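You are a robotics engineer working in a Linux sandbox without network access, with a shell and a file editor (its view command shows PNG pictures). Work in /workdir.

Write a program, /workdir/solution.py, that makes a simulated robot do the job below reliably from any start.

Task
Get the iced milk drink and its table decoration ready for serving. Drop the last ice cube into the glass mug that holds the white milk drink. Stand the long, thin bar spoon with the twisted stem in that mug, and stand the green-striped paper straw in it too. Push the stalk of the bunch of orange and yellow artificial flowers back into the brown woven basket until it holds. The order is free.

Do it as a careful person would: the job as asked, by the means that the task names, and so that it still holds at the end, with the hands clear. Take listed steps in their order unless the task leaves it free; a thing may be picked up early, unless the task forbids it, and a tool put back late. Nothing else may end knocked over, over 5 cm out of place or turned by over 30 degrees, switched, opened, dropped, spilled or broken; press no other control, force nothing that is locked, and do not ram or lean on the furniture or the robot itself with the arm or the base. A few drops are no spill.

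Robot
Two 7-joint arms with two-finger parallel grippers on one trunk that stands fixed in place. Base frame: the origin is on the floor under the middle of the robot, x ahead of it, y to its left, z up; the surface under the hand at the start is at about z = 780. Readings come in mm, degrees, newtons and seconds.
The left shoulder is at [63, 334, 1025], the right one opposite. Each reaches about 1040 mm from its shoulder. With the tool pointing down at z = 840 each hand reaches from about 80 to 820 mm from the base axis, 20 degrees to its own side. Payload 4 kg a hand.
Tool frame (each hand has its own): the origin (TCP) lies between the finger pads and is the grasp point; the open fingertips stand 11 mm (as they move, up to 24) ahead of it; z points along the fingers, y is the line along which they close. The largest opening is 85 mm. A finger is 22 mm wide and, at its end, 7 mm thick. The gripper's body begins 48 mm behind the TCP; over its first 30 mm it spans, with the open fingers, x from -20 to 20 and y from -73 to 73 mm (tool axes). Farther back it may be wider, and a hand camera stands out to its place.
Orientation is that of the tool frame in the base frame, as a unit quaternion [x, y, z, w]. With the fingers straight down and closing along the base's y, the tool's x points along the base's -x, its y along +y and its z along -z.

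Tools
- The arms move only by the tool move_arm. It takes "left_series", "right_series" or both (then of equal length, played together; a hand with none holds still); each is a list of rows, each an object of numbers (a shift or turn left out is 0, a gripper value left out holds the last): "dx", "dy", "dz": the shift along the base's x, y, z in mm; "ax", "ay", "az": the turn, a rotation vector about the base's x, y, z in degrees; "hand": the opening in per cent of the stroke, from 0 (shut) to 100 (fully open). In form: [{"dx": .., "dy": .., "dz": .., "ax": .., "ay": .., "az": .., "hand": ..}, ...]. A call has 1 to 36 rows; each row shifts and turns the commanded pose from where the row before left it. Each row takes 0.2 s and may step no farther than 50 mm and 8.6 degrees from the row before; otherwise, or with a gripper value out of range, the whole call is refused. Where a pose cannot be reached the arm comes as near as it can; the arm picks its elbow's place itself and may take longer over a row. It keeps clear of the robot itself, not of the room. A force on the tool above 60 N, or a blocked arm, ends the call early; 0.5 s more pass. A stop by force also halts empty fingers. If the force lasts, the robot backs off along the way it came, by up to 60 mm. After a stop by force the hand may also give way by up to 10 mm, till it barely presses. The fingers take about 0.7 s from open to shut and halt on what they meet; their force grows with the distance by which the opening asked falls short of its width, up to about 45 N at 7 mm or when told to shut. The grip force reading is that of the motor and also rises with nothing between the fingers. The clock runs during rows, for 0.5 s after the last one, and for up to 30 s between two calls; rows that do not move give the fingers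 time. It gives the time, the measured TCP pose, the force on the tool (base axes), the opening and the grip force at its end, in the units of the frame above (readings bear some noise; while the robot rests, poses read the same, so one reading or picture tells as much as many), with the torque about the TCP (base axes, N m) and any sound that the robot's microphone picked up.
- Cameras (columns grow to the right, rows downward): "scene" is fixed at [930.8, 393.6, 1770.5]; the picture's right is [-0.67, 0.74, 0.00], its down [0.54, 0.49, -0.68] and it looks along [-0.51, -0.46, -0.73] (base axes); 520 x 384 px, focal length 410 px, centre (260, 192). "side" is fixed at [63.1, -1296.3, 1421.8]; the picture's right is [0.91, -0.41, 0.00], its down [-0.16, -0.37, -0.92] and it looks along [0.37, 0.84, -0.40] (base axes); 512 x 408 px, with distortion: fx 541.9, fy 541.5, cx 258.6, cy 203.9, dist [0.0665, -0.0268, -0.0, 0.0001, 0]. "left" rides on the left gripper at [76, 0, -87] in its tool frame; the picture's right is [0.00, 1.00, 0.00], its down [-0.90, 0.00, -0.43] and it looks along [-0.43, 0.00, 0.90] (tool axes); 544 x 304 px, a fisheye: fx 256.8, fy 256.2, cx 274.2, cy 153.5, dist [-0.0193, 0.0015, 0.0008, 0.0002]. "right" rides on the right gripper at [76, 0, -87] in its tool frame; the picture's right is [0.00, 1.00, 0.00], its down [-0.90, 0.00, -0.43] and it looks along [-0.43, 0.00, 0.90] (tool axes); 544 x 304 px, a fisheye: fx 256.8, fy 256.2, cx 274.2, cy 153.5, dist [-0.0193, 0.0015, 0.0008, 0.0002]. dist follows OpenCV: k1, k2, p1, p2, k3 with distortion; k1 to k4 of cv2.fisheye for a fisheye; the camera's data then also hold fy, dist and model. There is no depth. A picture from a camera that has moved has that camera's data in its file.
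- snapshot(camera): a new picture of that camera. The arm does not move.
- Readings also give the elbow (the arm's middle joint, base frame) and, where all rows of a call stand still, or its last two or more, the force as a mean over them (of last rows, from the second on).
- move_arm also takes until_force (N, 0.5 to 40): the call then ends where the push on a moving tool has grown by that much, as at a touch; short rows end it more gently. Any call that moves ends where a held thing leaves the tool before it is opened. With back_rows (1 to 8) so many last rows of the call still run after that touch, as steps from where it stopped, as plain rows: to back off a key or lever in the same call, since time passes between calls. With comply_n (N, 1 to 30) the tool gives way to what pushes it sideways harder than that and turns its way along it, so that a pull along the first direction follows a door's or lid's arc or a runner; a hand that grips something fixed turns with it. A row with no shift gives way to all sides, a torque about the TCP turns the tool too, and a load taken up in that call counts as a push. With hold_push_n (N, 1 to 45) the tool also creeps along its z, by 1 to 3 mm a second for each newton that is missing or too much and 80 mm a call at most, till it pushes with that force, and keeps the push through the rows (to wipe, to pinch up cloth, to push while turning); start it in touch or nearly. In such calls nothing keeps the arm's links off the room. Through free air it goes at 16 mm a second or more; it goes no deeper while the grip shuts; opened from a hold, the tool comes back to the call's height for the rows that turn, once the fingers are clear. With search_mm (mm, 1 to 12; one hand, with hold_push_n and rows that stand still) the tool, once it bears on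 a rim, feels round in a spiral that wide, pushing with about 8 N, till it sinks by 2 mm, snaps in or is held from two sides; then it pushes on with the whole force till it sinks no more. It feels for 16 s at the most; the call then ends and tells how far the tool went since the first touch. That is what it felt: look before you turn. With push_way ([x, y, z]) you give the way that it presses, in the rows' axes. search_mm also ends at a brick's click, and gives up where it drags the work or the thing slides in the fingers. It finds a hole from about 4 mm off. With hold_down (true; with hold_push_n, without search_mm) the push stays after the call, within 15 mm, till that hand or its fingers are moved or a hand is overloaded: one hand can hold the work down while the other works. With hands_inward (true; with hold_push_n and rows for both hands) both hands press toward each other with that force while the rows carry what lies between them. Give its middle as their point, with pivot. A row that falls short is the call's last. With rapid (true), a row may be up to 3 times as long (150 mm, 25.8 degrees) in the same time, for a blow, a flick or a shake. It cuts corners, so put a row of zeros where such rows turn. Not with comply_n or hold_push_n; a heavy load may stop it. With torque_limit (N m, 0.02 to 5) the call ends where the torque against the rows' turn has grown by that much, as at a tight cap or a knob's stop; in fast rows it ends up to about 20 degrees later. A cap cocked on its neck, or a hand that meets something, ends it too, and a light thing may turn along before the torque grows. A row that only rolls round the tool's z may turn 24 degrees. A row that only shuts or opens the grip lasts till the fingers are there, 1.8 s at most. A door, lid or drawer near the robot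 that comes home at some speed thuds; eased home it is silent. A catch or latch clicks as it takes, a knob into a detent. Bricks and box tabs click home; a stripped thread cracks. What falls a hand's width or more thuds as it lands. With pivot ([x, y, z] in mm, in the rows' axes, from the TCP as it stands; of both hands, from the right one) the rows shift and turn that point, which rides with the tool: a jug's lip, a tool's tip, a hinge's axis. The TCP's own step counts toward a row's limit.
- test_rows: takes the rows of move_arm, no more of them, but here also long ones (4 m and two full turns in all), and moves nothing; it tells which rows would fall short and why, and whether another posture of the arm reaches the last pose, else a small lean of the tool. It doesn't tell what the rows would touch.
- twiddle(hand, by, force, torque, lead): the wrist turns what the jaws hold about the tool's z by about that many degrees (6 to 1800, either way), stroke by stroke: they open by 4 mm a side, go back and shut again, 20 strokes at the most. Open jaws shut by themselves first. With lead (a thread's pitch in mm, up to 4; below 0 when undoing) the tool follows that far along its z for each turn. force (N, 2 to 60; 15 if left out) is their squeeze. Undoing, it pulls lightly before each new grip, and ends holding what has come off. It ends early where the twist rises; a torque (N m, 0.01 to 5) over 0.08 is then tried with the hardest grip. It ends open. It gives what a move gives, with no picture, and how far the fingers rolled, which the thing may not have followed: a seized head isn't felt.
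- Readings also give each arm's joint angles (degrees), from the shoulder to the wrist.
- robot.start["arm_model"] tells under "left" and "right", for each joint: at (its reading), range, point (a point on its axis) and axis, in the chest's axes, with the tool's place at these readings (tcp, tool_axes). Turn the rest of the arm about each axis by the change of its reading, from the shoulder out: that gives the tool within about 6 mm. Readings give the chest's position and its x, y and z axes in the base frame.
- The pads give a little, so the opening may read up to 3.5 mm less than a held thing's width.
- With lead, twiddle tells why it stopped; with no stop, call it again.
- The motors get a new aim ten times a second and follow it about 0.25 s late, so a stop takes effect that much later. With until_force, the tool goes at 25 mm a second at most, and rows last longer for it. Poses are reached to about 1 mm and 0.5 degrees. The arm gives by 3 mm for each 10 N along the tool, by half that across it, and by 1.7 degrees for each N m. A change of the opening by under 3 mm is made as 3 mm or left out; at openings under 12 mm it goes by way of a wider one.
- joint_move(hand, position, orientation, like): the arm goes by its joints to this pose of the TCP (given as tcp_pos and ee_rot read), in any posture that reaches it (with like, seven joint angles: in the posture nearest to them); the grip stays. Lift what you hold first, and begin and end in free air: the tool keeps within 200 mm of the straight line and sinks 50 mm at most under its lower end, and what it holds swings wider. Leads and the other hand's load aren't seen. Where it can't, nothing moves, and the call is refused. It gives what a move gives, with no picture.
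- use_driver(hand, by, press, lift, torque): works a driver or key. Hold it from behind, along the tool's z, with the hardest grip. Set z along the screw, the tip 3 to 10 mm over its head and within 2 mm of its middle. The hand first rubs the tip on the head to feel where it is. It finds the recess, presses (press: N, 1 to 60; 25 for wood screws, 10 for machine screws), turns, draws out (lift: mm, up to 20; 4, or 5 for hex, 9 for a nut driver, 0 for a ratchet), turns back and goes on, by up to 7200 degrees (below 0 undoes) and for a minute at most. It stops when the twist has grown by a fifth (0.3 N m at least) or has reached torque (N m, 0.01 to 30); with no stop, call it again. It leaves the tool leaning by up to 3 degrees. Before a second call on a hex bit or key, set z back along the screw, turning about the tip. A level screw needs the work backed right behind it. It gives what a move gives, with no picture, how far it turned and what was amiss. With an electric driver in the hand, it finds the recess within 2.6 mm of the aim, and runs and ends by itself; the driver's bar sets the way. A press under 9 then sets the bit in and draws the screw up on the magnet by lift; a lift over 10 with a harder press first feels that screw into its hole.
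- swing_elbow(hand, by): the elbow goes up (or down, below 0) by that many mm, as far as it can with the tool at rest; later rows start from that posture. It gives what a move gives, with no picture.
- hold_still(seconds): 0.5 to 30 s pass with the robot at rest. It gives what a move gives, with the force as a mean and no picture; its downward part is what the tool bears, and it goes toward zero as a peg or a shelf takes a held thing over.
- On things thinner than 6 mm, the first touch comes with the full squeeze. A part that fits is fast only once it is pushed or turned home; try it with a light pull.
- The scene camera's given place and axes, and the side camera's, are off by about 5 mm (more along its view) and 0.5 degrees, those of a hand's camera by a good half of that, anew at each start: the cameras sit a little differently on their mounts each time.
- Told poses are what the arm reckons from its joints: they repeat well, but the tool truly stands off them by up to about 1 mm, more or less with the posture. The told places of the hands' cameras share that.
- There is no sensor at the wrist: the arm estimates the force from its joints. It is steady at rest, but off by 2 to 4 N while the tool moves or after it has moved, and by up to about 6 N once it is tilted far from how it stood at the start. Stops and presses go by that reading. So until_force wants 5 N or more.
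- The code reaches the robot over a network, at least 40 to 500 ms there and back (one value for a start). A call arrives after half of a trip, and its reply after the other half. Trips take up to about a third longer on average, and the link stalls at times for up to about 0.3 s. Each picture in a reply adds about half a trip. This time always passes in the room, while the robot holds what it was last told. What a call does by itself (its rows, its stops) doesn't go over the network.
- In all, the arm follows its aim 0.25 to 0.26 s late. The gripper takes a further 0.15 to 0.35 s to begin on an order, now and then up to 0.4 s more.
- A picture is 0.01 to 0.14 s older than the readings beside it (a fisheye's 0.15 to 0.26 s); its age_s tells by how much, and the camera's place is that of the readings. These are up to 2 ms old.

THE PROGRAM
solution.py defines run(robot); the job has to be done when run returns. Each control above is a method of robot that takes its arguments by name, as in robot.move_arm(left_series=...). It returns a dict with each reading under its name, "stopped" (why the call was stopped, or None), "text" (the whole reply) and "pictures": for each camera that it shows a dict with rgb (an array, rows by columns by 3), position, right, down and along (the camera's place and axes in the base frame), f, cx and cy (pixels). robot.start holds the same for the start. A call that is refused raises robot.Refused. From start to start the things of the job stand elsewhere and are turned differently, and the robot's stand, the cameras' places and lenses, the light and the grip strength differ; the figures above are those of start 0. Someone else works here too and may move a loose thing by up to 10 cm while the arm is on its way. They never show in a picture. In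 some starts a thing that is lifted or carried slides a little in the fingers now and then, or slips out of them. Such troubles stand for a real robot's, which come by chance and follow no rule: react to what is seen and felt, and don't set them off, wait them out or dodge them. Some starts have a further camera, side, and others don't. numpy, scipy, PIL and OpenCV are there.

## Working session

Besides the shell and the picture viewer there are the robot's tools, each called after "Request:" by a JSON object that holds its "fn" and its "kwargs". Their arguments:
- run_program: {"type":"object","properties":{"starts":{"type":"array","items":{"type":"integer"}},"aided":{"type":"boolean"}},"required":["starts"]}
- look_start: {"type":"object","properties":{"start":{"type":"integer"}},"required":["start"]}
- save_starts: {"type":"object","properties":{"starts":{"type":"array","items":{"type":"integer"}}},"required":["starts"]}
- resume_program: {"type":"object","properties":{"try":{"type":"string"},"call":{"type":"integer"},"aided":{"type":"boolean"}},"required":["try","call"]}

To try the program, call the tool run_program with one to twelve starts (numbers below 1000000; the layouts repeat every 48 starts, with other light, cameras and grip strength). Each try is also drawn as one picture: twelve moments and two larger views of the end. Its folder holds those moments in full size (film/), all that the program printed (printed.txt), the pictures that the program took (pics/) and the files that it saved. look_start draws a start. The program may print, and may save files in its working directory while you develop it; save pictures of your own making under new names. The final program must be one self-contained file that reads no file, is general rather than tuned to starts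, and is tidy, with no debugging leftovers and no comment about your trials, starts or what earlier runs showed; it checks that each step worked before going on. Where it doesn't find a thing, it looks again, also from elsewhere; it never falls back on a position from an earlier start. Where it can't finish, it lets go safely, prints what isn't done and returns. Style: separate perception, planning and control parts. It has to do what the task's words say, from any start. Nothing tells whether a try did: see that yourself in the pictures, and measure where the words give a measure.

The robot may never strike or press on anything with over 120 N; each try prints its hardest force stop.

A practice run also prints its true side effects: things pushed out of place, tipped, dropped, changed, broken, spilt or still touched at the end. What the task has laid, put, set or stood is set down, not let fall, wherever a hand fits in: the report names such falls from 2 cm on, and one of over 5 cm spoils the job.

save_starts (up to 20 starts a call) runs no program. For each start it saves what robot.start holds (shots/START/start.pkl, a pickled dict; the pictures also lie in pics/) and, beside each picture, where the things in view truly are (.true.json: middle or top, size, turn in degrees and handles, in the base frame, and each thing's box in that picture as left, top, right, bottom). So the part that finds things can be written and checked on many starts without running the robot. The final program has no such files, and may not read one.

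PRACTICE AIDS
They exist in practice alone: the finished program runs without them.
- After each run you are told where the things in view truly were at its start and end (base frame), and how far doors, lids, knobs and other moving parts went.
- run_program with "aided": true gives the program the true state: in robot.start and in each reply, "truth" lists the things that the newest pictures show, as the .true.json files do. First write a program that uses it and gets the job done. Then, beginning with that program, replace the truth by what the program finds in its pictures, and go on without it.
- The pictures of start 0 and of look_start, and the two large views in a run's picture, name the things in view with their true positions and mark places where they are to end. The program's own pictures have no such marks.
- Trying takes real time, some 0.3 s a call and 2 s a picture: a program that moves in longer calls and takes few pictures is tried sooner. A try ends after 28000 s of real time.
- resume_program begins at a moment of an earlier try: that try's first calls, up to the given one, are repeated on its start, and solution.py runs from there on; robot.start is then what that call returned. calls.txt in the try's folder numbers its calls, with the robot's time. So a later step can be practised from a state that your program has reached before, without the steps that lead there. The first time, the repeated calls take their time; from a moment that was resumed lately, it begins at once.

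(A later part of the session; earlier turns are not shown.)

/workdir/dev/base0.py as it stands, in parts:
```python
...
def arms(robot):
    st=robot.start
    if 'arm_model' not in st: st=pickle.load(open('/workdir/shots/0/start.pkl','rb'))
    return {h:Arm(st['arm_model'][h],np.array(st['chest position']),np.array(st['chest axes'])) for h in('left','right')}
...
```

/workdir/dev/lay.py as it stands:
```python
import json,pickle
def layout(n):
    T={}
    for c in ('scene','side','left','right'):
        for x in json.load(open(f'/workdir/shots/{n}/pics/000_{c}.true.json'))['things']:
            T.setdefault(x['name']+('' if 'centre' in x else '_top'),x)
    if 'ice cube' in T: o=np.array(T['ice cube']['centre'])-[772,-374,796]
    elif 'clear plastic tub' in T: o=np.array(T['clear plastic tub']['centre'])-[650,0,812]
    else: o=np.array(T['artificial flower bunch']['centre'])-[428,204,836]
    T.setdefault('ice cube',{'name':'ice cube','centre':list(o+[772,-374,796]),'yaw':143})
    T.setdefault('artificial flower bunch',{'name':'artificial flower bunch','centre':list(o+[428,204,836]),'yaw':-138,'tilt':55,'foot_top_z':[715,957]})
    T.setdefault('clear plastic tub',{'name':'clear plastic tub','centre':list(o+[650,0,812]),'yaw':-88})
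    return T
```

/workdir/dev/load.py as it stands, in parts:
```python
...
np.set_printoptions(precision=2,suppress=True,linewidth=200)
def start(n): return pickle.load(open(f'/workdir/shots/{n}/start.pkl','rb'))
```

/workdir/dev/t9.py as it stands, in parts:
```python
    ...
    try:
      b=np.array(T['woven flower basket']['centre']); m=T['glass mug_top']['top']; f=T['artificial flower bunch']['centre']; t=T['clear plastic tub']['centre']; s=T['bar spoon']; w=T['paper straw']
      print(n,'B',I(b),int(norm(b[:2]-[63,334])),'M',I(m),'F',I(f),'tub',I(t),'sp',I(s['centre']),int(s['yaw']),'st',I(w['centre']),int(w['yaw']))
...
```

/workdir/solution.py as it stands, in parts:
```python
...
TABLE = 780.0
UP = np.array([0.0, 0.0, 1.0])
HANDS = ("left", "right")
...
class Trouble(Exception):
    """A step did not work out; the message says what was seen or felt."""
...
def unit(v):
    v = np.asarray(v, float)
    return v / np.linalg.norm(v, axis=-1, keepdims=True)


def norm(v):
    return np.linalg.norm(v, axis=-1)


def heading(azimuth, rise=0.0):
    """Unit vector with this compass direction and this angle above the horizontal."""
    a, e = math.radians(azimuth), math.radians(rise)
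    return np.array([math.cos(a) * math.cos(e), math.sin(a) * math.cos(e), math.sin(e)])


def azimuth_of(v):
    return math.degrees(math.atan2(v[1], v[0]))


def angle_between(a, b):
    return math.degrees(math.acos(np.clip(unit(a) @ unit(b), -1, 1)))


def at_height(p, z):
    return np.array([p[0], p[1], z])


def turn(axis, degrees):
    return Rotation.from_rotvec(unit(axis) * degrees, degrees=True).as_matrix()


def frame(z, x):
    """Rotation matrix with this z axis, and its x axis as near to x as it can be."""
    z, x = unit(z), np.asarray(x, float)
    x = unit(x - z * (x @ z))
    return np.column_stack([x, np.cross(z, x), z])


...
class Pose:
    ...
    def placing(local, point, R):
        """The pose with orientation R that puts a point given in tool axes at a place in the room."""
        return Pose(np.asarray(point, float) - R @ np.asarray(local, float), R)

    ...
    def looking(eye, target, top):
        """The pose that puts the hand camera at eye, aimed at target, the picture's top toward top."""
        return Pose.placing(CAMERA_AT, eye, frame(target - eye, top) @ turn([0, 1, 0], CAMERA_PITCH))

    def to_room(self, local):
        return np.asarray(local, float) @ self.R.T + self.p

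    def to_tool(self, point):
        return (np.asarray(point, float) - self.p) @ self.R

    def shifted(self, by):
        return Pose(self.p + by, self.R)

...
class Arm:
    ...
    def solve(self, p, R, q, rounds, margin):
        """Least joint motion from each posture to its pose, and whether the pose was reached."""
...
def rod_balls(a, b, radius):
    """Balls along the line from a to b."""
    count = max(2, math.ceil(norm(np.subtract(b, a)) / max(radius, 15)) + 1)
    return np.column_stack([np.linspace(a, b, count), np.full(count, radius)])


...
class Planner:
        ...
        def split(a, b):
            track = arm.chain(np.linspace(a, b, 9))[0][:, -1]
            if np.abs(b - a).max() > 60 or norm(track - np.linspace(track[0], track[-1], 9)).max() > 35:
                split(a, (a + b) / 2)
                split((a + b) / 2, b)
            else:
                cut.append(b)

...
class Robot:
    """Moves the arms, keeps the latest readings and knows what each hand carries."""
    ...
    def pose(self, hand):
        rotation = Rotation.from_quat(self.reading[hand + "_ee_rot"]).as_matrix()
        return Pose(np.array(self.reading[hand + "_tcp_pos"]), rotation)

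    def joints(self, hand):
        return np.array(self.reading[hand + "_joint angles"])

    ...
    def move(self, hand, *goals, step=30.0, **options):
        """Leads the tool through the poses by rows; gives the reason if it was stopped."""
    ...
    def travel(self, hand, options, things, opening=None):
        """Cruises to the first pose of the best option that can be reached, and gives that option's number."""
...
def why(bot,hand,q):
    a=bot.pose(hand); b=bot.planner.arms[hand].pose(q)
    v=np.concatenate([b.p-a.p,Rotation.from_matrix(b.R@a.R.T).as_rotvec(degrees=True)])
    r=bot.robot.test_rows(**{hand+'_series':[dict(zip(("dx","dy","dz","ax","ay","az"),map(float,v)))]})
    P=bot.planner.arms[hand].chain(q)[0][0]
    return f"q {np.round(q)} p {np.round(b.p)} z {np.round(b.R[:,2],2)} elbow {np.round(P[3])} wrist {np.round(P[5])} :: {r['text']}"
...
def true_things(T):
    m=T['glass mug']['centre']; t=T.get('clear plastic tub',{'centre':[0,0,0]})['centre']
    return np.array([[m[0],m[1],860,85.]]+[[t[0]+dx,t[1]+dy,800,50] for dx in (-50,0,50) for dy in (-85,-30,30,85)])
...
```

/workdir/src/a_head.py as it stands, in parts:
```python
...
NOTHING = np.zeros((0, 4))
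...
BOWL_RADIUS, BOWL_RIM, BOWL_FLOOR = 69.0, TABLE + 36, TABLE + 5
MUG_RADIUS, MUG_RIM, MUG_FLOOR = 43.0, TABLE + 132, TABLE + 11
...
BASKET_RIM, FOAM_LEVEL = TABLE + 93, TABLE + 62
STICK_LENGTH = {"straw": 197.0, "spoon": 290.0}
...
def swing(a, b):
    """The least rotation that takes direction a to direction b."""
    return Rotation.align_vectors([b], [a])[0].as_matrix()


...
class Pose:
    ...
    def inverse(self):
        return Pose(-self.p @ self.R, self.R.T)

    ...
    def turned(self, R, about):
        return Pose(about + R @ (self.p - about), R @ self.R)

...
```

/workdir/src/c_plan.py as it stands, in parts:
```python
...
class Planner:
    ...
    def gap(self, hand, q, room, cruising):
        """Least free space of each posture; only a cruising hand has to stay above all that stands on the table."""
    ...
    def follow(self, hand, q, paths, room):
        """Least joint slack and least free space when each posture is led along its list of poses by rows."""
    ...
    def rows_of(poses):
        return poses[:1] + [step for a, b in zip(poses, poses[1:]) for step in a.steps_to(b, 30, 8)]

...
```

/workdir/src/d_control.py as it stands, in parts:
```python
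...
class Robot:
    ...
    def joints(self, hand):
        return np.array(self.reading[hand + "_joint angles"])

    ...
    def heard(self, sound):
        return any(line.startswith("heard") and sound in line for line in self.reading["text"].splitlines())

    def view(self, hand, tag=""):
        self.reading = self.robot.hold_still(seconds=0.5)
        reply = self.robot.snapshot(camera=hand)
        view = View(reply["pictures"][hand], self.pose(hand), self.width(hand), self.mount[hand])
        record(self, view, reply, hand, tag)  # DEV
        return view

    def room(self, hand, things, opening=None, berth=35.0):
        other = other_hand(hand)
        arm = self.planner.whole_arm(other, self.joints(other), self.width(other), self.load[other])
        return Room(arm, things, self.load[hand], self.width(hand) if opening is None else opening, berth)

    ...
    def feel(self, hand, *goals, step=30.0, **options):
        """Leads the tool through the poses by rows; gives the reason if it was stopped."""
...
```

View /workdir/tmp/m.png

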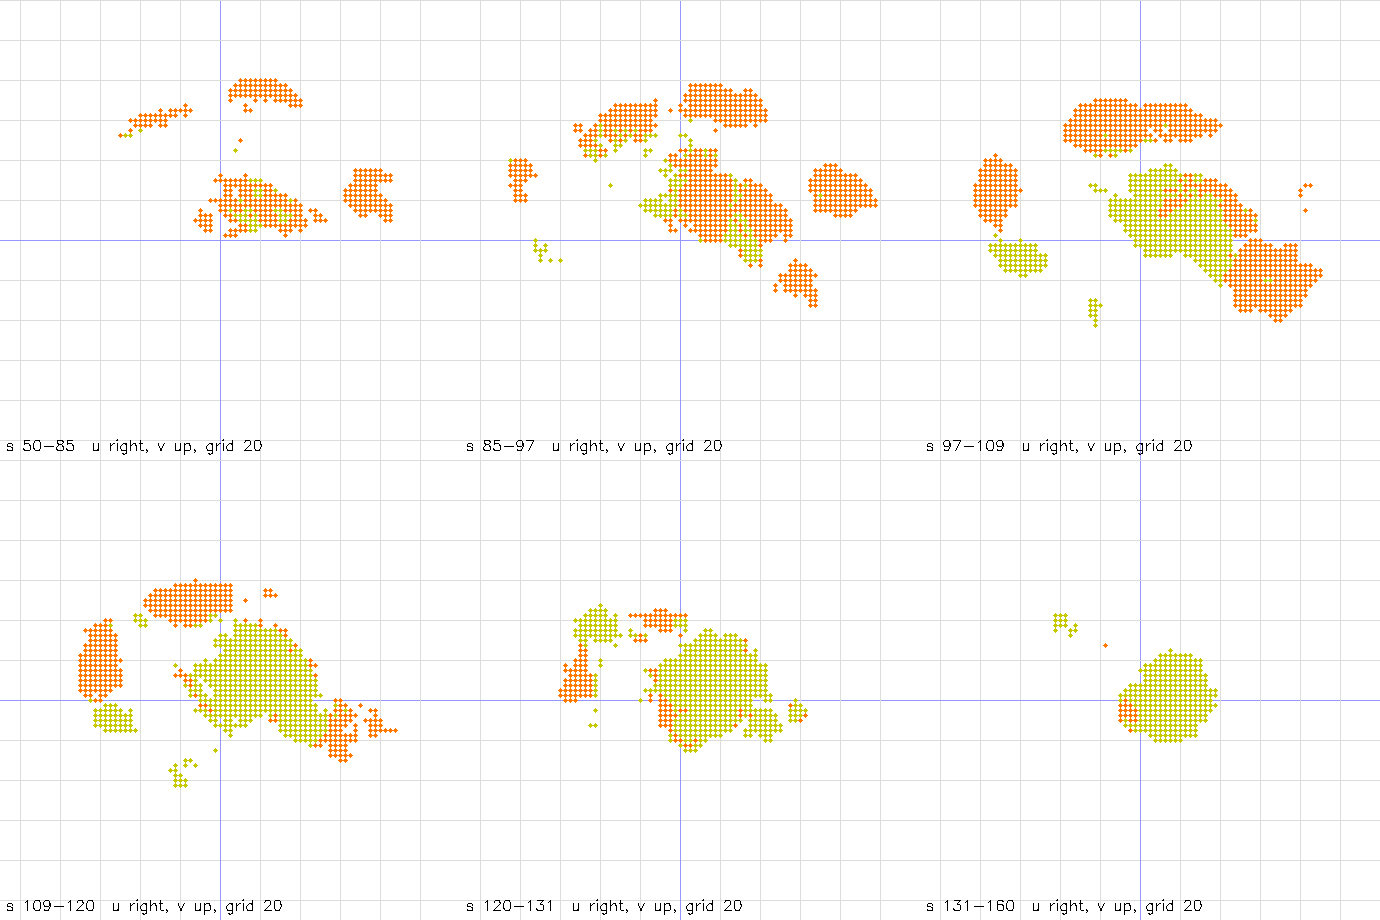

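```bash
cd /workdir && cat > src/b_see.py <<'EOF'
# ======================================================================================
# Perception
# ======================================================================================

class View:
    """One picture of a hand camera, and the geometry that goes with it."""

    def __init__(self, picture, tool, opening, mount):
        self.rgb, self.tool, self.opening = picture["rgb"], tool, opening
        self.focal = np.array([picture["f"], picture.get("fy", picture["f"])])
        self.centre = np.array([picture["cx"], picture["cy"]])
        self.lens = np.array(picture["dist"][:4], float)
        self.told = Pose(np.array(picture["position"], float), frame(picture["along"], picture["right"]))
        self.eye = self.mounted(mount)

    def mounted(self, mount):
        """The camera's pose, given its error on the mount as a shift and a rotation vector."""
        return self.told * Pose(mount[:3], Rotation.from_rotvec(mount[3:], degrees=True).as_matrix())

    def bent(self, angle):
        return 1 + angle ** 2 * np.polyval(self.lens[::-1], angle ** 2)

    def project(self, points):
        local = self.eye.to_tool(points)
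        radius = np.hypot(local[..., 0], local[..., 1]) + 1e-9
        angle = np.arctan2(radius, local[..., 2])
        return local[..., :2] * (angle * self.bent(angle) / radius)[..., None] * self.focal + self.centre

    def bearing(self, pixels):
        """Directions of the pixels in the camera's own axes."""
        flat = (np.asarray(pixels, float) - self.centre) / self.focal
        angle = radius = norm(flat) + 1e-9
        for _ in range(5):
            angle = radius / self.bent(angle)
        return np.concatenate([flat * (np.sin(angle) / radius)[..., None], np.cos(angle)[..., None]], -1)

    def on_level(self, pixels, z):
        rays = self.bearing(pixels) @ self.eye.R.T
        return self.eye.p + rays * (z - self.eye.p[2]) / rays[..., 2:]


EOF
cat > src/b_z.py <<'EOF'
BLOOMS = np.array([[17.3, -9.3, 139.5, 11], [-42, 38, 126, 11], [-52, -9, 109, 9], [-20, -36, 111, 8], [43, -13, 117, 9], [12, 10, 121, 15],
                   [66, -20, 103, 19], [84, 24, 84, 16], [22, 69, 87, 18], [-18, 56, 105, 20], [-60, 24, 110, 19]], float)
CROWN = BLOOMS[0, :3]


EOF
cat > src/c_task.py <<'EOF'
ICE_OPENING, ICE_DEPTH = 45.0, 14.0
STICK_OPENING, STICK_DEPTH, STICK_LEAN = 28.0, 21.3, 22.0
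STICK_HOLD = {"straw": 168.0, "spoon": 212.0}
STICK_LANE = {"straw": 14.0, "spoon": -14.0}
STALK_OPENING, STALK_DEPTH, STALK_HOLD, STALK_SLANT, STALK_LEAN = 22.0, 19.0, 39.0, 15.0, 10.0
CROWN_OPENING, CROWN_DEPTH = 56.0, 18.0


def side_of(hand):
    return 1 if hand == "left" else -1


def shape_of(name, pose):
    """Balls that cover a thing."""
    if name == "mug":
        handle = [[*(heading(azimuth) * 68 - UP * 45), 25] for azimuth in range(0, 360, 30)]
        balls = np.array([[0, 0, -35, 56], [0, 0, -95, 56]] + handle, float)
    elif name == "basket":
        balls = np.array([[*(heading(azimuth) * 25), 32] for azimuth in range(0, 360, 45)], float)
    elif name == "bunch":
        balls = np.vstack([BLOOMS, [0, 0, 100, 35]])
    elif name in STICK_LENGTH:
        balls = rod_balls([0, 0, 0], [0, 0, STICK_LENGTH[name]], 8)
    else:
        balls = np.array([[0, 0, 0, 15]], float)
    return np.column_stack([pose.to_room(balls[:, :3]), balls[:, 3]])


def rest_poses(hand):
    side = side_of(hand)
    return [(0, [Pose(np.array([330, 500 * side, TABLE + 370]), frame(-UP, heading(azimuth)))])
            for azimuth in range(0, 360, 90)]


def survey_poses(hand):
    """Poses from which one hand's camera sees its half of the table, each turned another way."""
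    side = side_of(hand)
    spots = [(430, 380, 450, 75), (760, 260, 450, 0), (430, 160, 450, -75), (450, 290, 310, 180)]
    eyes = [(np.array([x, y * side, TABLE + height]), heading(top * side)) for x, y, height, top in spots]
    return [Pose.looking(eye, eye - UP, top) for eye, top in eyes]


def watch_poses(target, azimuths, rises, distance, rolls=(0, 180)):
    """Options that aim a hand's camera at the target; the first of the rises is the best."""
    return [(abs(rise - rises[0]), [Pose.looking(target + heading(azimuth, rise) * distance, target,
                                                 turn(heading(azimuth, rise), roll) @ heading(azimuth, rise + 90))])
            for azimuth in azimuths for rise in rises for roll in rolls]


def ice_grasps(ice, bowl):
    """Options (hover, near, grip, lifted) that take the cube by two faces, clear of the bowl's wall."""
    options = []
    for quarter in range(4):
        azimuth = azimuth_of(ice.R[:, 0]) + 90 * quarter
        cramped = 0 if bowl is None else abs((ice.p - bowl.p) @ heading(azimuth + 90))
        for tilt in (0, 12, 24, 34):
            for top in (1, -1):
                R = frame(heading(azimuth, tilt - 90), top * heading(azimuth))
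                grip = Pose.placing([0, 0, ICE_DEPTH], ice.p + UP * (3 + tilt / 12), R)
                hover = grip.shifted(-grip.z * 60 + UP * 135)
                options.append((tilt + 8 * cramped, [hover, grip.shifted(-grip.z * 60), grip, grip.shifted(UP * 175)]))
    return options


def ice_drops(mug, held):
    """Options (hover, release) that hold the cube a little below the mug's rim."""
    return [(2 * tilt, [Pose.placing(held.p, mug.p + UP * height, frame(heading(azimuth, tilt - 90), heading(azimuth)))
                        for height in (85, -25)])
            for azimuth in range(0, 360, 30) for tilt in (0, 8, -8)]


def stick_grasps(name, stick):
    """Options (hover, near, grip, lifted) that pinch a lying stick near its upper end."""
    options = []
    for end in [stick] + ([reversed_stick(name, stick)] if name == "straw" else []):
        for top, cost in ((1, 0), (-1, 80)):
            grip = Pose.placing([0, 0, STICK_DEPTH], end.to_room([0, 0, STICK_HOLD[name]]), frame(-UP, top * end.z))
            options.append((cost, [grip.shifted(UP * 195), grip.shifted(UP * 55), grip, grip.shifted(UP * 185)]))
    return options


def reversed_stick(name, stick):
    return Pose(stick.to_room([0, 0, STICK_LENGTH[name]]), stick.R * [1, -1, -1])


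def stick_entry(name, mug, held, azimuth):
    """Poses (hover, in the mouth, on the bottom, away) that stand a held stick in the mug, leaning to azimuth."""
    ahead, aside = heading(azimuth), heading(azimuth + 90) * STICK_LANE[name]
    R = frame(heading(azimuth, 90 - STICK_LEAN), ahead) @ frame(held.z, UP).T
    feet = [mug.p + aside / 2 + UP * 45, mug.p + aside - UP * 45, at_height(mug.p + aside - ahead * 20, MUG_FLOOR + 2)]
    poses = [Pose.placing(held.p, foot, R) for foot in feet]
    return poses + [poses[-1].shifted(-poses[-1].z * 70 + UP * 15), poses[-1].shifted(-poses[-1].z * 70 + UP * 90)]


def stalk_grasps(bunch):
    """Options (hover, near, grip, lifted) that take the stalk crosswise, with the camera toward the blooms."""
    options = []
    for around in range(-180, 180, 10):
        out = bunch.R @ heading(around)
        R = frame(-turn(np.cross(out, bunch.z), STALK_SLANT) @ out, bunch.z)
        grip = Pose.placing([0, 0, STALK_DEPTH], bunch.to_room([0, 0, STALK_HOLD]), R)
        near = grip.shifted(-50 * unit(0.5 * bunch.z - 0.86 * out))
        if grip.z[2] < -0.5:
            options.append((abs(around + 55) / 3, [near.shifted(UP * 160), near, grip, grip.shifted(UP * 200)]))
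    return options


def stalk_entry(hole, held, azimuth, ahead, height):
    """The pose that holds the stalk, leaning to azimuth, with its tip so far ahead of and above the hole."""
    R = frame(heading(azimuth, 90 - STALK_LEAN), heading(azimuth)) @ frame(held.z, UP).T
    return Pose.placing(held.p, hole + heading(azimuth) * ahead + UP * height, R)


def crown_grasps(bunch):
    """Options (hover, near, pinch, upright, home, away) that take the topmost berry ball and plant the bunch."""
    options = []
    for azimuth in range(-180, 180, 15):
        for pitch in (88, 70, 55, 45, 36):
            R = frame(heading(azimuth, -pitch), heading(azimuth, 90 - pitch))
            pinch = Pose.placing([0, 0, CROWN_DEPTH], bunch.to_room(CROWN), R)
            upright = pinch.turned(swing(bunch.z, UP), bunch.p)
            closing = azimuth_of(R[:, 1] @ bunch.R)
            awkward = abs((closing - 55 + 90) % 180 - 90)
            options.append(((88 - pitch) / 2 + max(0, awkward - 25),
                            [pinch.shifted(-pinch.z * 70 + UP * 50), pinch.shifted(-pinch.z * 50), pinch]))
    return options


EOF
cat > src/e_job.py <<'EOF'
# ======================================================================================
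# The job
# ======================================================================================

class Job:
    """Carries out the four steps, checks each, and tries again where one fails."""

    ATTEMPTS = 5

    def __init__(self, robot):
        self.bot = Robot(robot)
        self.places = {}
        self.taken_at = {}
        self.steps = {"ice": self.serve_ice, "bunch": self.plant_bunch,
                      "straw": lambda: self.stand_stick("straw"), "spoon": lambda: self.stand_stick("spoon")}

    def run(self):
        for hand in HANDS:
            self.bot.grip(hand, 85)
            self.rest(hand)
        for hand in HANDS:
            self.survey(hand)
        for name, step in self.steps.items():
            for _ in range(self.ATTEMPTS):
                try:
                    step()
                    break
                except Trouble as trouble:
                    print(f"{name}: {trouble}")
                    self.recover()
            else:
                print("Not done:", name)

    def obstacles(self, *but):
        shapes = [shape_of(name, pose) for name, pose in self.places.items() if name not in but + ("bowl",)]
        return np.vstack([NOTHING] + shapes)

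    def rest(self, hand):
        self.bot.travel(hand, rest_poses(hand), self.obstacles())

    def survey(self, hand):
        views = []
        for pose in survey_poses(hand):
            self.bot.travel(hand, [(0, [pose])], self.obstacles())
            views.append(self.bot.view(hand, "survey"))
        self.rest(hand)
        for name in ("mug", "basket", "bunch", "ice", "bowl", "straw", "spoon"):
            seen = find(name, views, None)
            if seen is not None:
                self.places[name] = seen

    def whereabouts(self, name):
        for hand in ("right", "left"):
            if name not in self.places:
                self.survey(hand)
        if name not in self.places:
            raise Trouble(f"the {name} is nowhere to be seen")
        return self.places[name]

    def look(self, hand, name, tag=""):
        """Looks for a thing where it was; gives how it has moved since."""
        before = self.places.pop(name)
        seen = find(name, [self.bot.view(hand, tag + " " + name)], before)
        if seen is None:
            raise Trouble(f"the {name} is no longer where it was")
        self.places[name] = seen
        return seen * before.inverse()

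    def close_in(self, hand, name, options_for, opening, berth=35.0):
        """Leads the open hand to the near pose of an option, following the thing, and gives the poses beyond."""
        bot = self.bot
        bot.grip(hand, opening)
        for _ in range(4):
            poses = bot.travel(hand, options_for(self.whereabouts(name)), self.obstacles(name), berth=berth)
            for stage in (0, 1):
                bot.move(hand, poses[stage], step=25)
                change = self.look(hand, name, ("hover", "near")[stage])
                if norm((change * poses[2]).p - poses[2].p) > 20 or angle_between(change.R[:, 0], [1, 0, 0]) > 12:
                    bot.move(hand, poses[0])
                    break
                poses = [change * pose for pose in poses]
            else:
                return poses[1:]
        raise Trouble(f"the {name} does not stay in one place")

    def pick(self, hand, name, options_for, opening, closing, widths):
        """Takes a thing and lifts it; gives its pose in the hand."""
        bot = self.bot
        near, grip, lifted = self.close_in(hand, name, options_for, opening)
        bot.move(hand, near)
        bot.move(hand, grip, step=5, until_force=12)
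        bot.view(hand, "at " + name)  # DEV
        width = bot.grip(hand, closing)
        if not widths[0] < width < widths[1]:
            bot.grip(hand, opening)
            bot.move(hand, near)
            raise Trouble(f"the fingers shut to {width:.1f} mm, which is not the {name}")
        held = grip.inverse() * self.places.pop(name)
        if name == "straw" and abs(held.p[0]) < STICK_LENGTH[name] / 2:
            held = reversed_stick(name, held)
        self.taken_at[hand] = grip, opening
        bot.load[hand] = shape_of(name, held)
        bot.view(hand, "shut " + name)  # DEV
        bot.move(hand, lifted, step=12)
        bot.view(hand, "up " + name)  # DEV
        return held

    def let_go(self, hand, opening):
        self.bot.load[hand] = NOTHING
        self.taken_at.pop(hand, None)
        self.bot.grip(hand, opening)

    def recover(self):
        bot = self.bot
        for hand in HANDS:
            bot.view(hand, "recover")  # DEV
            self.let_go(hand, max(bot.width(hand), 30))
            bot.feel(hand, bot.aim[hand].shifted(UP * max(0, TABLE + 260 - bot.aim[hand].p[2])))
        for hand in HANDS:
            bot.grip(hand, 85)
            self.rest(hand)

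    def serve_ice(self):
        bot, hand = self.bot, "right"
        held = self.pick(hand, "ice", lambda ice: ice_grasps(ice, self.places.get("bowl")), ICE_OPENING, 0, (18, 38))
        for _ in range(4):
            hover, release = bot.travel(hand, ice_drops(self.whereabouts("mug"), held), self.obstacles("mug"))
            change = self.look(hand, "mug", "hover")
            if norm((change * release).p - release.p) < 20:
                break
        bot.move(hand, change * hover)
        bot.move(hand, change * release, step=5, until_force=8)
        bot.view(hand, "release ice")  # DEV
        self.let_go(hand, bot.width(hand) + 9)
        bot.move(hand, (change * hover).shifted(UP * 40))
        bot.view(hand, "check ice")

    def plant_bunch(self):
        bot, holder, helper = self.bot, "left", "right"
        self.rest(helper)
        bot.grip(holder, 85)
        bunch = self.whereabouts("bunch")
        for side in (125, -125):
            target = bunch.to_room([0, 0, 60])
            azimuths = [azimuth_of(bunch.z) + side + extra for extra in (0, 15, -15)]
            bot.travel(holder, watch_poses(target, azimuths, (58, 66), 290, range(0, 360, 90)), self.obstacles())
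            self.look(holder, "bunch", "side")
        held = self.pick(holder, "bunch", stalk_grasps, STALK_OPENING, 0, (5, 12))

        bot.grip(helper, CROWN_OPENING)
        hole = self.whereabouts("basket").p
        bot.travel(helper, watch_poses(hole, range(0, 360, 45), (85, 70), 260), self.obstacles())
        self.look(helper, "basket", "above")
        self.rest(helper)
        hole = self.places["basket"].p
        toward = azimuth_of(hole - bot.planner.arms[holder].shoulder)
        options = [(abs(extra) / 2, [stalk_entry(hole, held, toward + extra, ahead, height)
                                     for ahead, height in ((-20, 125), (0, 40), (3, -10))])
                   for extra in range(-40, 41, 10)]
        poses = bot.travel(holder, options, self.obstacles("basket"))
        azimuth = azimuth_of((poses[0] * held).z)
        bot.view(holder, "hover hole")
        bot.move(holder, poses[1], step=15)
        bot.view(holder, "slit 40")
        held = true_held(bot, held)  # DEV
        hole = true_hole(bot)  # DEV

        def entry(ahead, height):
            return stalk_entry(hole, held, azimuth, ahead, height)

        bot.move(holder, entry(8, 15), step=8)
        bot.view(holder, "slit 15")
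        for aside in (0, 2.5, -2.5, 5, -5):
            hole = true_hole(bot) + heading(azimuth + 90) * aside  # DEV
            bot.move(holder, entry(-3.5, 6), step=6)
            bot.move(holder, entry(-3.5, -4), step=2)
            bot.move(holder, entry(3.5, -4), step=1)
            bot.move(holder, entry(2.5, -10), step=2)
            bot.view(holder, "entered")
            short = bot.pose(holder).p[2] - entry(2.5, -10).p[2]
            print("short", round(short, 1), bot.reading["left_wrist_force"])  # DEV
            if short < 3.5:
                break
            bot.move(holder, entry(2.5, 8), step=4)
        else:
            raise Trouble("the stalk does not find the hole")

        self.places["bunch"] = bot.pose(holder) * held
        bot.load[holder] = NOTHING
        near, pinch = self.close_in(helper, "bunch", crown_grasps, CROWN_OPENING, berth=10)
        bot.move(helper, near)
        bot.move(helper, pinch, step=5, until_force=10)
        bot.view(helper, "at crown")  # DEV
        width = bot.grip(helper, 0)
        print("crown", width, "pitch", round(angle_between(pinch.z, -UP)))  # DEV
        if width < 12:
            raise Trouble("the fingers missed the berry ball")
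        self.let_go(holder, STALK_OPENING)
        bot.move(holder, bot.aim[holder].shifted(-bot.aim[holder].z * 130), step=15)
        bot.view(holder, "backed")
        bunch = self.places["bunch"]
        upright = pinch.turned(swing(bunch.z, UP), bunch.p)
        bot.move(helper, upright, step=5)
        bot.feel(helper, upright.shifted(-UP * 45), step=5, until_force=8)
        print("slid", (bot.pose(helper).p - upright.p).round(1))  # DEV
        bot.feel(helper, bot.aim[helper].shifted(-UP * 30), step=3, until_force=40)
        print("pressed", (bot.pose(helper).p - upright.p).round(1), bot.heard("snap"))  # DEV
        bot.view(holder, "pressed")
        bot.grip(helper, width + 12)
        bot.move(helper, bot.aim[helper].shifted(-bot.aim[helper].z * 60), step=10)
        bot.move(helper, bot.aim[helper].shifted(UP * 80))
        bot.view(holder, "check bunch")
        bot.view(helper, "check bunch")
        self.places["bunch"] = bunch.turned(swing(bunch.z, UP), bunch.p).shifted(-UP * 32)
        bot.move(holder, bot.aim[holder].shifted(UP * 130))
        self.rest(holder)

    def stand_stick(self, name):
        bot, hand, watcher = self.bot, "right", "left"
        closing, widths = (4.1, (4.4, 8)) if name == "straw" else (0, (2, 9))
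        held = self.pick(hand, name, lambda stick: stick_grasps(name, stick), STICK_OPENING, closing, widths)
        mug = self.whereabouts("mug")
        best = azimuth_of(self.places["straw"].z) if name == "spoon" else 60
        options = [(abs(extra) / (1 if name == "spoon" else 4), stick_entry(name, mug, held, best + extra))
                   for extra in range(-90, 91, 15)]
        poses = bot.travel(hand, options, self.obstacles("mug"))
        azimuth = azimuth_of((poses[0] * held).z)
        bot.grip(watcher, 85)
        azimuths = [azimuth + side * off for side in (1, -1) for off in (60, 75, 90, 105)]
        bot.travel(watcher, watch_poses(mug.p + UP * 60, azimuths, (25, 35), 340), self.obstacles())
        self.look(watcher, "mug", "watch " + name)
        held = true_stick(bot, name, held)  # DEV
        hover, mouth, bottom, back, away = stick_entry(name, self.places["mug"], held, azimuth)
        bot.move(hand, hover, step=15)
        bot.move(hand, mouth, step=5, until_force=6)
        bot.view(watcher, "mouth " + name)
        bot.feel(hand, bottom, step=5, until_force=5)
        self.places[name] = bot.aim[hand] * held
        bot.view(watcher, "bottom " + name)
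        self.let_go(hand, 20)
        bot.move(hand, back, away, step=15)
        bot.view(watcher, "check " + name)
        bot.view(hand, "check " + name)
        self.rest(watcher)


def run(robot):
    try:  # DEV
        Job(robot).run()
    finally:  # DEV
        save_log()  # DEV
EOF
cat > dev/devtools.py <<'EOF'
import pickle, time, os
LOG=[]; TRACE=open('trace.txt','w') if not os.getcwd().endswith('workdir') else open('/dev/null','w')
def trace(*a):
    if a and isinstance(a[-1],dict) and 'clock' in a[-1]:
        r=a[-1]; h=a[1]
        extra=[l for l in r['text'].split('\n') if not l.startswith(('left_','right_','chest','clock','left joints','right joints'))]
        print(f"[{r['clock']:.1f}]",*[x for x in a[:-1] if x not in ('',{})],'p',r[h+'_tcp_pos'],'q',[round(x) for x in r[h+'_joint angles']],'F',r[h+'_wrist_force'],'w',r[h+'_width'],r[h+'_grip_force'],*extra,file=TRACE)
    else: print('   ',*a,file=TRACE)
    TRACE.flush()
def truth(r):
    T={}
    for x in r.get('truth',[]):
        if 'centre' in x: T[x['name']]=x
        else: T[x['name']+'_top']=x
    return T
def record(bot,view,reply,hand,tag):
    view.truth=truth(reply); bot.last=view; trace('view',len(LOG),hand,tag)
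    LOG.append(dict(tag=tag,hand=hand,picture=reply['pictures'][hand],tool=(view.tool.p,view.tool.R),opening=view.opening,truth=view.truth,mount=bot.mount[hand].copy(),
       reading={k:v for k,v in bot.reading.items() if k not in ('text','truth','pictures')}))
def save_log(): pickle.dump(LOG,open('log.pkl','wb'))
def variant():
    n=int(open('/workdir/tmp/variant').read()); open('/workdir/tmp/variant','w').write(str(n+1)); return n
NAMES={'ice':'ice cube','mug':'glass mug_top','basket':'woven flower basket','bunch':'artificial flower bunch','straw':'paper straw','spoon':'bar spoon','bowl':'glass ice bowl'}
FC=np.array([11.2,10.8,75.])
def flower_near(t,guess):
    """pose of the bunch that agrees with centre, yaw, tilt, nearest to the guess"""
    def pose(x): return Rotation.from_rotvec(x).as_matrix()@guess.R
    def res(x):
        R=pose(x); ax=R@turn(UP,102.5)[:,0]
        return np.r_[(azimuth_of(ax)-t['yaw']+180)%360-180,angle_between(R[:,2],UP)-t['tilt'],np.degrees(x)*.2]
    R=pose(optimize.least_squares(res,np.zeros(3)+1e-4).x)
    return Pose(np.array(t['centre'])-R@FC,R)
def flower_rest(t):
    c=np.array(t['centre']); best=None
    for up in np.arange(-180,180,1.):
        a=heading(0,90-t['tilt']); u0=unit(UP-a*(UP@a)); u=turn(a,-up)@u0; F=np.column_stack([u,np.cross(a,u),a])
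        x=turn(a,102.5)@u; y=np.cross(a,x); ext=(133*abs(x[2])+173*abs(y[2])+150*a[2])/2
        e=abs(784+(F@FC)[2]-c[2])+0.3*abs(ext-(t['foot_top_z'][1]-c[2]))+(0 if -70<up<15 else .7)
        if best is None or e<best[0]: best=(e,up,turn(UP,t['yaw']-azimuth_of(x))@F)
    return Pose(c-best[2]@FC,best[2])
def true_pose(name,T,near=None):
    t=T.get(NAMES[name])
    if t is None: return None
    if name=='mug': return Pose(at_height(t['top'],MUG_RIM))
    c=np.array(t['centre'],float)
    if name=='basket': return Pose(at_height(c,FOAM_LEVEL))
    if name=='bowl': return Pose(at_height(c,BOWL_RIM))
    if name=='ice':
        y=t['yaw']
        if near is not None: y0=azimuth_of(near.R[:,0]); y=y0+(y-y0+45)%90-45
        return Pose(c,turn(UP,y))
    if name=='bunch':
        if c[2]>875 and near is not None: return flower_near(t,near)
        return flower_rest(t)
    d=-heading(t['yaw'])
    if name=='straw' and near is not None and d@near.z<0: d=-d
    return Pose(at_height(c,783)-d*STICK_LENGTH[name]/2,frame(d,UP))
def true_find(name,views,near):
    for v in views[::-1]:
        p=true_pose(name,v.truth,near)
        if p is not None: return p
    if name=='mug' and near is not None: print('mug not in truth'); return near
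def true_hole(bot): return true_pose('basket',bot.last.truth).p if NAMES['basket'] in bot.last.truth else bot.lasthole
def true_held(bot,held):
    P=bot.pose('left'); t=bot.last.truth.get(NAMES['bunch'])
    new=P.inverse()*flower_near(t,P*held); print('held bunch',held.p.round(1),'->',new.p.round(1),round(angle_between(new.z,held.z),1))
    return Pose(new.p*[1,0,1],frame(new.z*[1,0,1],new.R[:,0]))
def true_stick(bot,name,held):
    P=bot.pose('right'); t=bot.last.truth[NAMES[name]]; L=STICK_LENGTH[name]; W=P*held
    z=heading(azimuth_of(W.z),t['tilt'] if name=='spoon' else 90-angle_between(W.z,UP)); new=P.inverse()*Pose(np.array(t['centre'])-z*L/2,frame(z,W.R[:,0]))
    print('held',name,held.p.round(1),'->',new.p.round(1),t['tilt'],t['yaw']); return held
EOF
cat > dev/b.sh <<'EOF'
#!/bin/bash
# dev/b.sh aided | dev | final
cd /workdir
case $1 in
 aided) (cat src/*.py dev/devtools.py; echo; echo "find=true_find") > solution.py;;
 dev) cat src/*.py dev/devtools.py > solution.py;;
esac
EOF
cat > dev/mock.py <<'EOF'
"""ideal kinematic stand-in, to catch planner failures before a real try:  python dev/mock.py START.."""
import sys,pickle,json,runpy,os,copy,time
import numpy as np
from scipy.spatial.transform import Rotation
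exec(open('/workdir/dev/lay.py').read())
os.chdir('/workdir/tmp')
G={}; exec(compile(open('/workdir/solution.py').read(),'solution.py','exec'),G); G['find']=G['true_find']
G['true_held']=lambda bot,held:held; G['true_stick']=lambda bot,n,held:held; G['save_log']=lambda:0; G['print']=lambda *a,**k:None if k or a[0] in ('short','slid','pressed') else print('   ',*a)
tf=G['true_find']; G['find']=lambda n,v,near: near if near is not None else tf(n,v,near)
class Mock:
    class Refused(Exception): pass
    def __init__(s,n):
        s.start=pickle.load(open(f'/workdir/shots/{n}/start.pkl','rb')); T=layout(n)
        T.setdefault('glass ice bowl',{'name':'glass ice bowl','centre':list(np.array(T['ice cube']['centre'])+[28,-21,2])})
        T.setdefault('glass mug_top',{'name':'glass mug','top':T['glass mug']['centre']})
        s.start['truth']=list(T.values())
        s.pl=G['Planner'](s.start); s.r=dict(s.start); s.shut=iter([25,8.5,20,4]*9); s.calls=0
    def put(s,h,q):
        s.calls+=1
        P=s.pl.arms[h].pose(q); s.r=dict(s.r); s.r[h+'_joint angles']=list(q); s.r[h+'_tcp_pos']=list(P.p); s.r[h+'_ee_rot']=list(Rotation.from_matrix(P.R).as_quat()); return s.r
    def move_arm(s,left_series=None,right_series=None,**k):
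        for h,rows in (('left',left_series),('right',right_series)):
            if not rows: continue
            q=np.array([s.r[h+'_joint angles']]); P=s.pl.arms[h].pose(q[0]); p,R=P.p,P.R; short=0
            for r in rows:
                p=p+[r.get(k,0) for k in ('dx','dy','dz')]; R=Rotation.from_rotvec([r.get(k,0) for k in ('ax','ay','az')],degrees=True).as_matrix()@R
                q,ok=s.pl.arms[h].solve(p[None],R[None],q,5,0); short+=not ok[0]
                if 'hand' in r: s.r[h+'_width']=next(s.shut) if r['hand']==0 else max(5.4,r['hand']*.85)
            if short: print('    MOCK short',h,short,'after',G['LOG'][-1]['tag'])
            s.put(h,q[0])
        return s.r
    def joint_move(s,hand,position,orientation,like): return s.put(hand,np.array(like))
    def snapshot(s,camera): return s.r
    def hold_still(s,seconds): return s.r
for n in sys.argv[1:]:
    t=time.time(); m=Mock(int(n)); print('start',n); G['Job'].ATTEMPTS=1; G['run'](m); print('    calls',m.calls,'cpu',round(time.time()-t))
EOF
bash dev/b.sh aided && python dev/mock.py 0 1 2
```

```text
start 0
    crown 20 pitch 20
    calls 169 cpu 10
start 1
    crown 20 pitch 2
    calls 146 cpu 8
start 2
    bunch: the right arm finds no way to where it is needed
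    Not done: bunch
    spoon: the fingers shut to 20.0 mm, which is not the spoon
    Not done: spoon
    calls 129 cpu 8
```

```bash
cd /workdir && python - <<'EOF'
s=open('dev/mock.py').read()
s=s.replace("else print('   ',*a)","else print('   ',*a,*(['after',G['LOG'][-1]['tag']] if ':' in a[0] else []))").replace("'pressed')","'pressed','crown','Not done:')")
s=s.replace("s.shut=iter([25,8.5,20,4]*9); ","").replace("next(s.shut) if","{'ice':25,'bunch':8.5,'crown':20,'spoon':4}[G['LOG'][-1]['tag'].split()[-1]] if")
s=s.replace("print('start',n); ","print('s'+n,end=' '); ").replace("; print('    calls',m.calls,'cpu',round(time.time()-t))","; G['LOG'].clear()")
open('dev/mock.py','w').write(s)
EOF
export OMP_NUM_THREADS=1 OPENBLAS_NUM_THREADS=1; (python dev/mock.py $(seq 0 23) > tmp/a.txt 2>&1 & python dev/mock.py $(seq 24 47) > tmp/b.txt 2>&1; wait); cat tmp/a.txt tmp/b.txt
```

```text
s0 s1 s2     bunch: the right arm finds no way to where it is needed after entered
s3 s4     bunch: the right arm finds no way to where it is needed after entered
s5 s6     bunch: the right arm finds no way to where it is needed after entered
s7 s8 s9     bunch: the right arm finds no way to where it is needed after entered
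s10 s11     bunch: the right arm finds no way to where it is needed after entered
s12     spoon: the right arm finds no way to where it is needed after check straw
s13 s14     bunch: the right arm finds no way to where it is needed after entered
s15 s16     spoon: the right arm finds no way to where it is needed after check straw
s17     bunch: the right arm finds no way to where it is needed after entered
s18 s19 s20     bunch: the right arm finds no way to where it is needed after entered
s21 s22     bunch: the right arm finds no way to where it is needed after entered
s23 s24     bunch: the right arm finds no way to where it is needed after entered
s25 s26 s27 s28     bunch: the right arm finds no way to where it is needed after entered
s29 s30 s31     bunch: the right arm finds no way to where it is needed after entered
s32 s33 s34     straw: the right arm finds no way to where it is needed after check bunch
s35 s36 s37 s38     bunch: the right arm finds no way to where it is needed after entered
s39     straw: the right arm finds no way to where it is needed after check bunch
s40 s41 s42 s43     bunch: the right arm finds no way to where it is needed after entered
s44 s45     bunch: the right arm finds no way to where it is needed after entered
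s46 s47 
```

```bash
cd /workdir && cat > dev/why.py <<'EOF'
"""why does the planner fail: python dev/why.py START"""
import sys; n=sys.argv[1]; sys.argv=sys.argv[:1]
exec(open('/workdir/dev/mock.py').read())
np.set_printoptions(precision=0,suppress=True,linewidth=200)
R=G['Robot']; ot=R.travel
def travel(s,hand,options,things,*a,**k):
    try: return ot(s,hand,options,things,*a,**k)
    except G['Unreachable']:
        pl=s.planner; arm=pl.arms[hand]; room=s.room(hand,things,*a,**k); rows=[]
        for i,(c,poses) in enumerate(options):
            seeds=pl.random.uniform(arm.low+15,arm.high-15,(40,7))
            q,ok=arm.solve(np.array([poses[0].p]*40),np.array([poses[0].R]*40),seeds,30,4)
            if not ok.any(): continue
            q=q[ok]; g=pl.gap(hand,q,room,True); _,sl,g2=pl.follow(hand,q,[pl.rows_of(poses)]*len(q),room)
            j=np.argmax(np.minimum(np.minimum(g,g2),sl)); rows.append((min(g[j],g2[j],sl[j]),i,round(G['azimuth_of'](poses[0].z)),round(G['angle_between'](poses[0].z,[0,0,-1])),'cruise',round(g[j]),'rows',round(g2[j]),'slack',round(sl[j])))
        print(len(rows),'of',len(options),'reach first pose; route from gap',pl.gap(hand,s.joints(hand),room,True))
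        for r in sorted(rows,reverse=True)[:6]: print(r[1:])
        raise
R.travel=travel; G['Job'].ATTEMPTS=1; G['run'](Mock(int(n)))
EOF
for n in 2 4 6 17 12 34 39; do echo == $n; python dev/why.py $n; done
```

```text
== 2
9 of 120 reach first pose; route from gap [184.]
(79, 45, 54, 'cruise', 21, 'rows', -17, 'slack', -1)
(58, -15, 45, 'cruise', 13, 'rows', -25, 'slack', 4)
(63, 0, 45, 'cruise', 11, 'rows', -26, 'slack', 4)
(73, 30, 45, 'cruise', 18, 'rows', -32, 'slack', 10)
(74, 30, 54, 'cruise', 11, 'rows', -33, 'slack', 26)
(68, 15, 45, 'cruise', 13, 'rows', -34, 'slack', 15)
    bunch: the right arm finds no way to where it is needed after entered
== 4
19 of 120 reach first pose; route from gap [184.]
(84, 60, 54, 'cruise', 33, 'rows', -4, 'slack', 10)
(83, 60, 45, 'cruise', 35, 'rows', -7, 'slack', 13)
(57, -15, 35, 'cruise', 23, 'rows', -13, 'slack', 5)
(79, 45, 54, 'cruise', 16, 'rows', -18, 'slack', 4)
(62, 0, 35, 'cruise', 21, 'rows', -18, 'slack', 4)
(78, 45, 45, 'cruise', 26, 'rows', -20, 'slack', 4)
    bunch: the right arm finds no way to where it is needed after entered
== 6
19 of 120 reach first pose; route from gap [184.]
(84, 60, 54, 'cruise', 32, 'rows', -5, 'slack', 10)
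(83, 60, 45, 'cruise', 34, 'rows', -8, 'slack', 16)
(57, -15, 35, 'cruise', 23, 'rows', -13, 'slack', 5)
(69, 15, 54, 'cruise', 4, 'rows', -16, 'slack', -1)
(62, 0, 35, 'cruise', 21, 'rows', -18, 'slack', 4)
(79, 45, 54, 'cruise', 12, 'rows', -20, 'slack', 4)
    bunch: the right arm finds no way to where it is needed after entered
== 17
22 of 120 reach first pose; route from gap [184.]
(84, 60, 54, 'cruise', 36, 'rows', 0, 'slack', 11)
(83, 60, 45, 'cruise', 38, 'rows', -3, 'slack', 4)
(57, -15, 35, 'cruise', 22, 'rows', -11, 'slack', 5)
(79, 45, 54, 'cruise', 25, 'rows', -14, 'slack', 11)
(52, -30, 35, 'cruise', 26, 'rows', -15, 'slack', 3)
(78, 45, 45, 'cruise', 29, 'rows', -16, 'slack', 9)
    bunch: the right arm finds no way to where it is needed after entered
== 12
2 of 2 reach first pose; route from gap [106.]
(1, -180, 0, 'cruise', 36, 'rows', 65, 'slack', 1)
(0, -180, 0, 'cruise', 36, 'rows', 54, 'slack', 1)
    spoon: the right arm finds no way to where it is needed after check straw
== 34
4 of 4 reach first pose; route from gap [77.]
(1, -180, 0, 'cruise', 36, 'rows', 0, 'slack', 3)
(3, -180, 0, 'cruise', 36, 'rows', -4, 'slack', -1)
(2, -180, 0, 'cruise', 36, 'rows', -10, 'slack', 12)
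(0, -180, 0, 'cruise', 36, 'rows', -11, 'slack', -1)
    straw: the right arm finds no way to where it is needed after check bunch
== 39
4 of 4 reach first pose; route from gap [79.]
(3, -180, 0, 'cruise', 36, 'rows', -16, 'slack', 20)
(2, -180, 0, 'cruise', 36, 'rows', -16, 'slack', 18)
(1, -180, 0, 'cruise', 36, 'rows', -39, 'slack', 42)
(0, -180, 0, 'cruise', 36, 'rows', -39, 'slack', 40)
    straw: the right arm finds no way to where it is needed after check bunch
```

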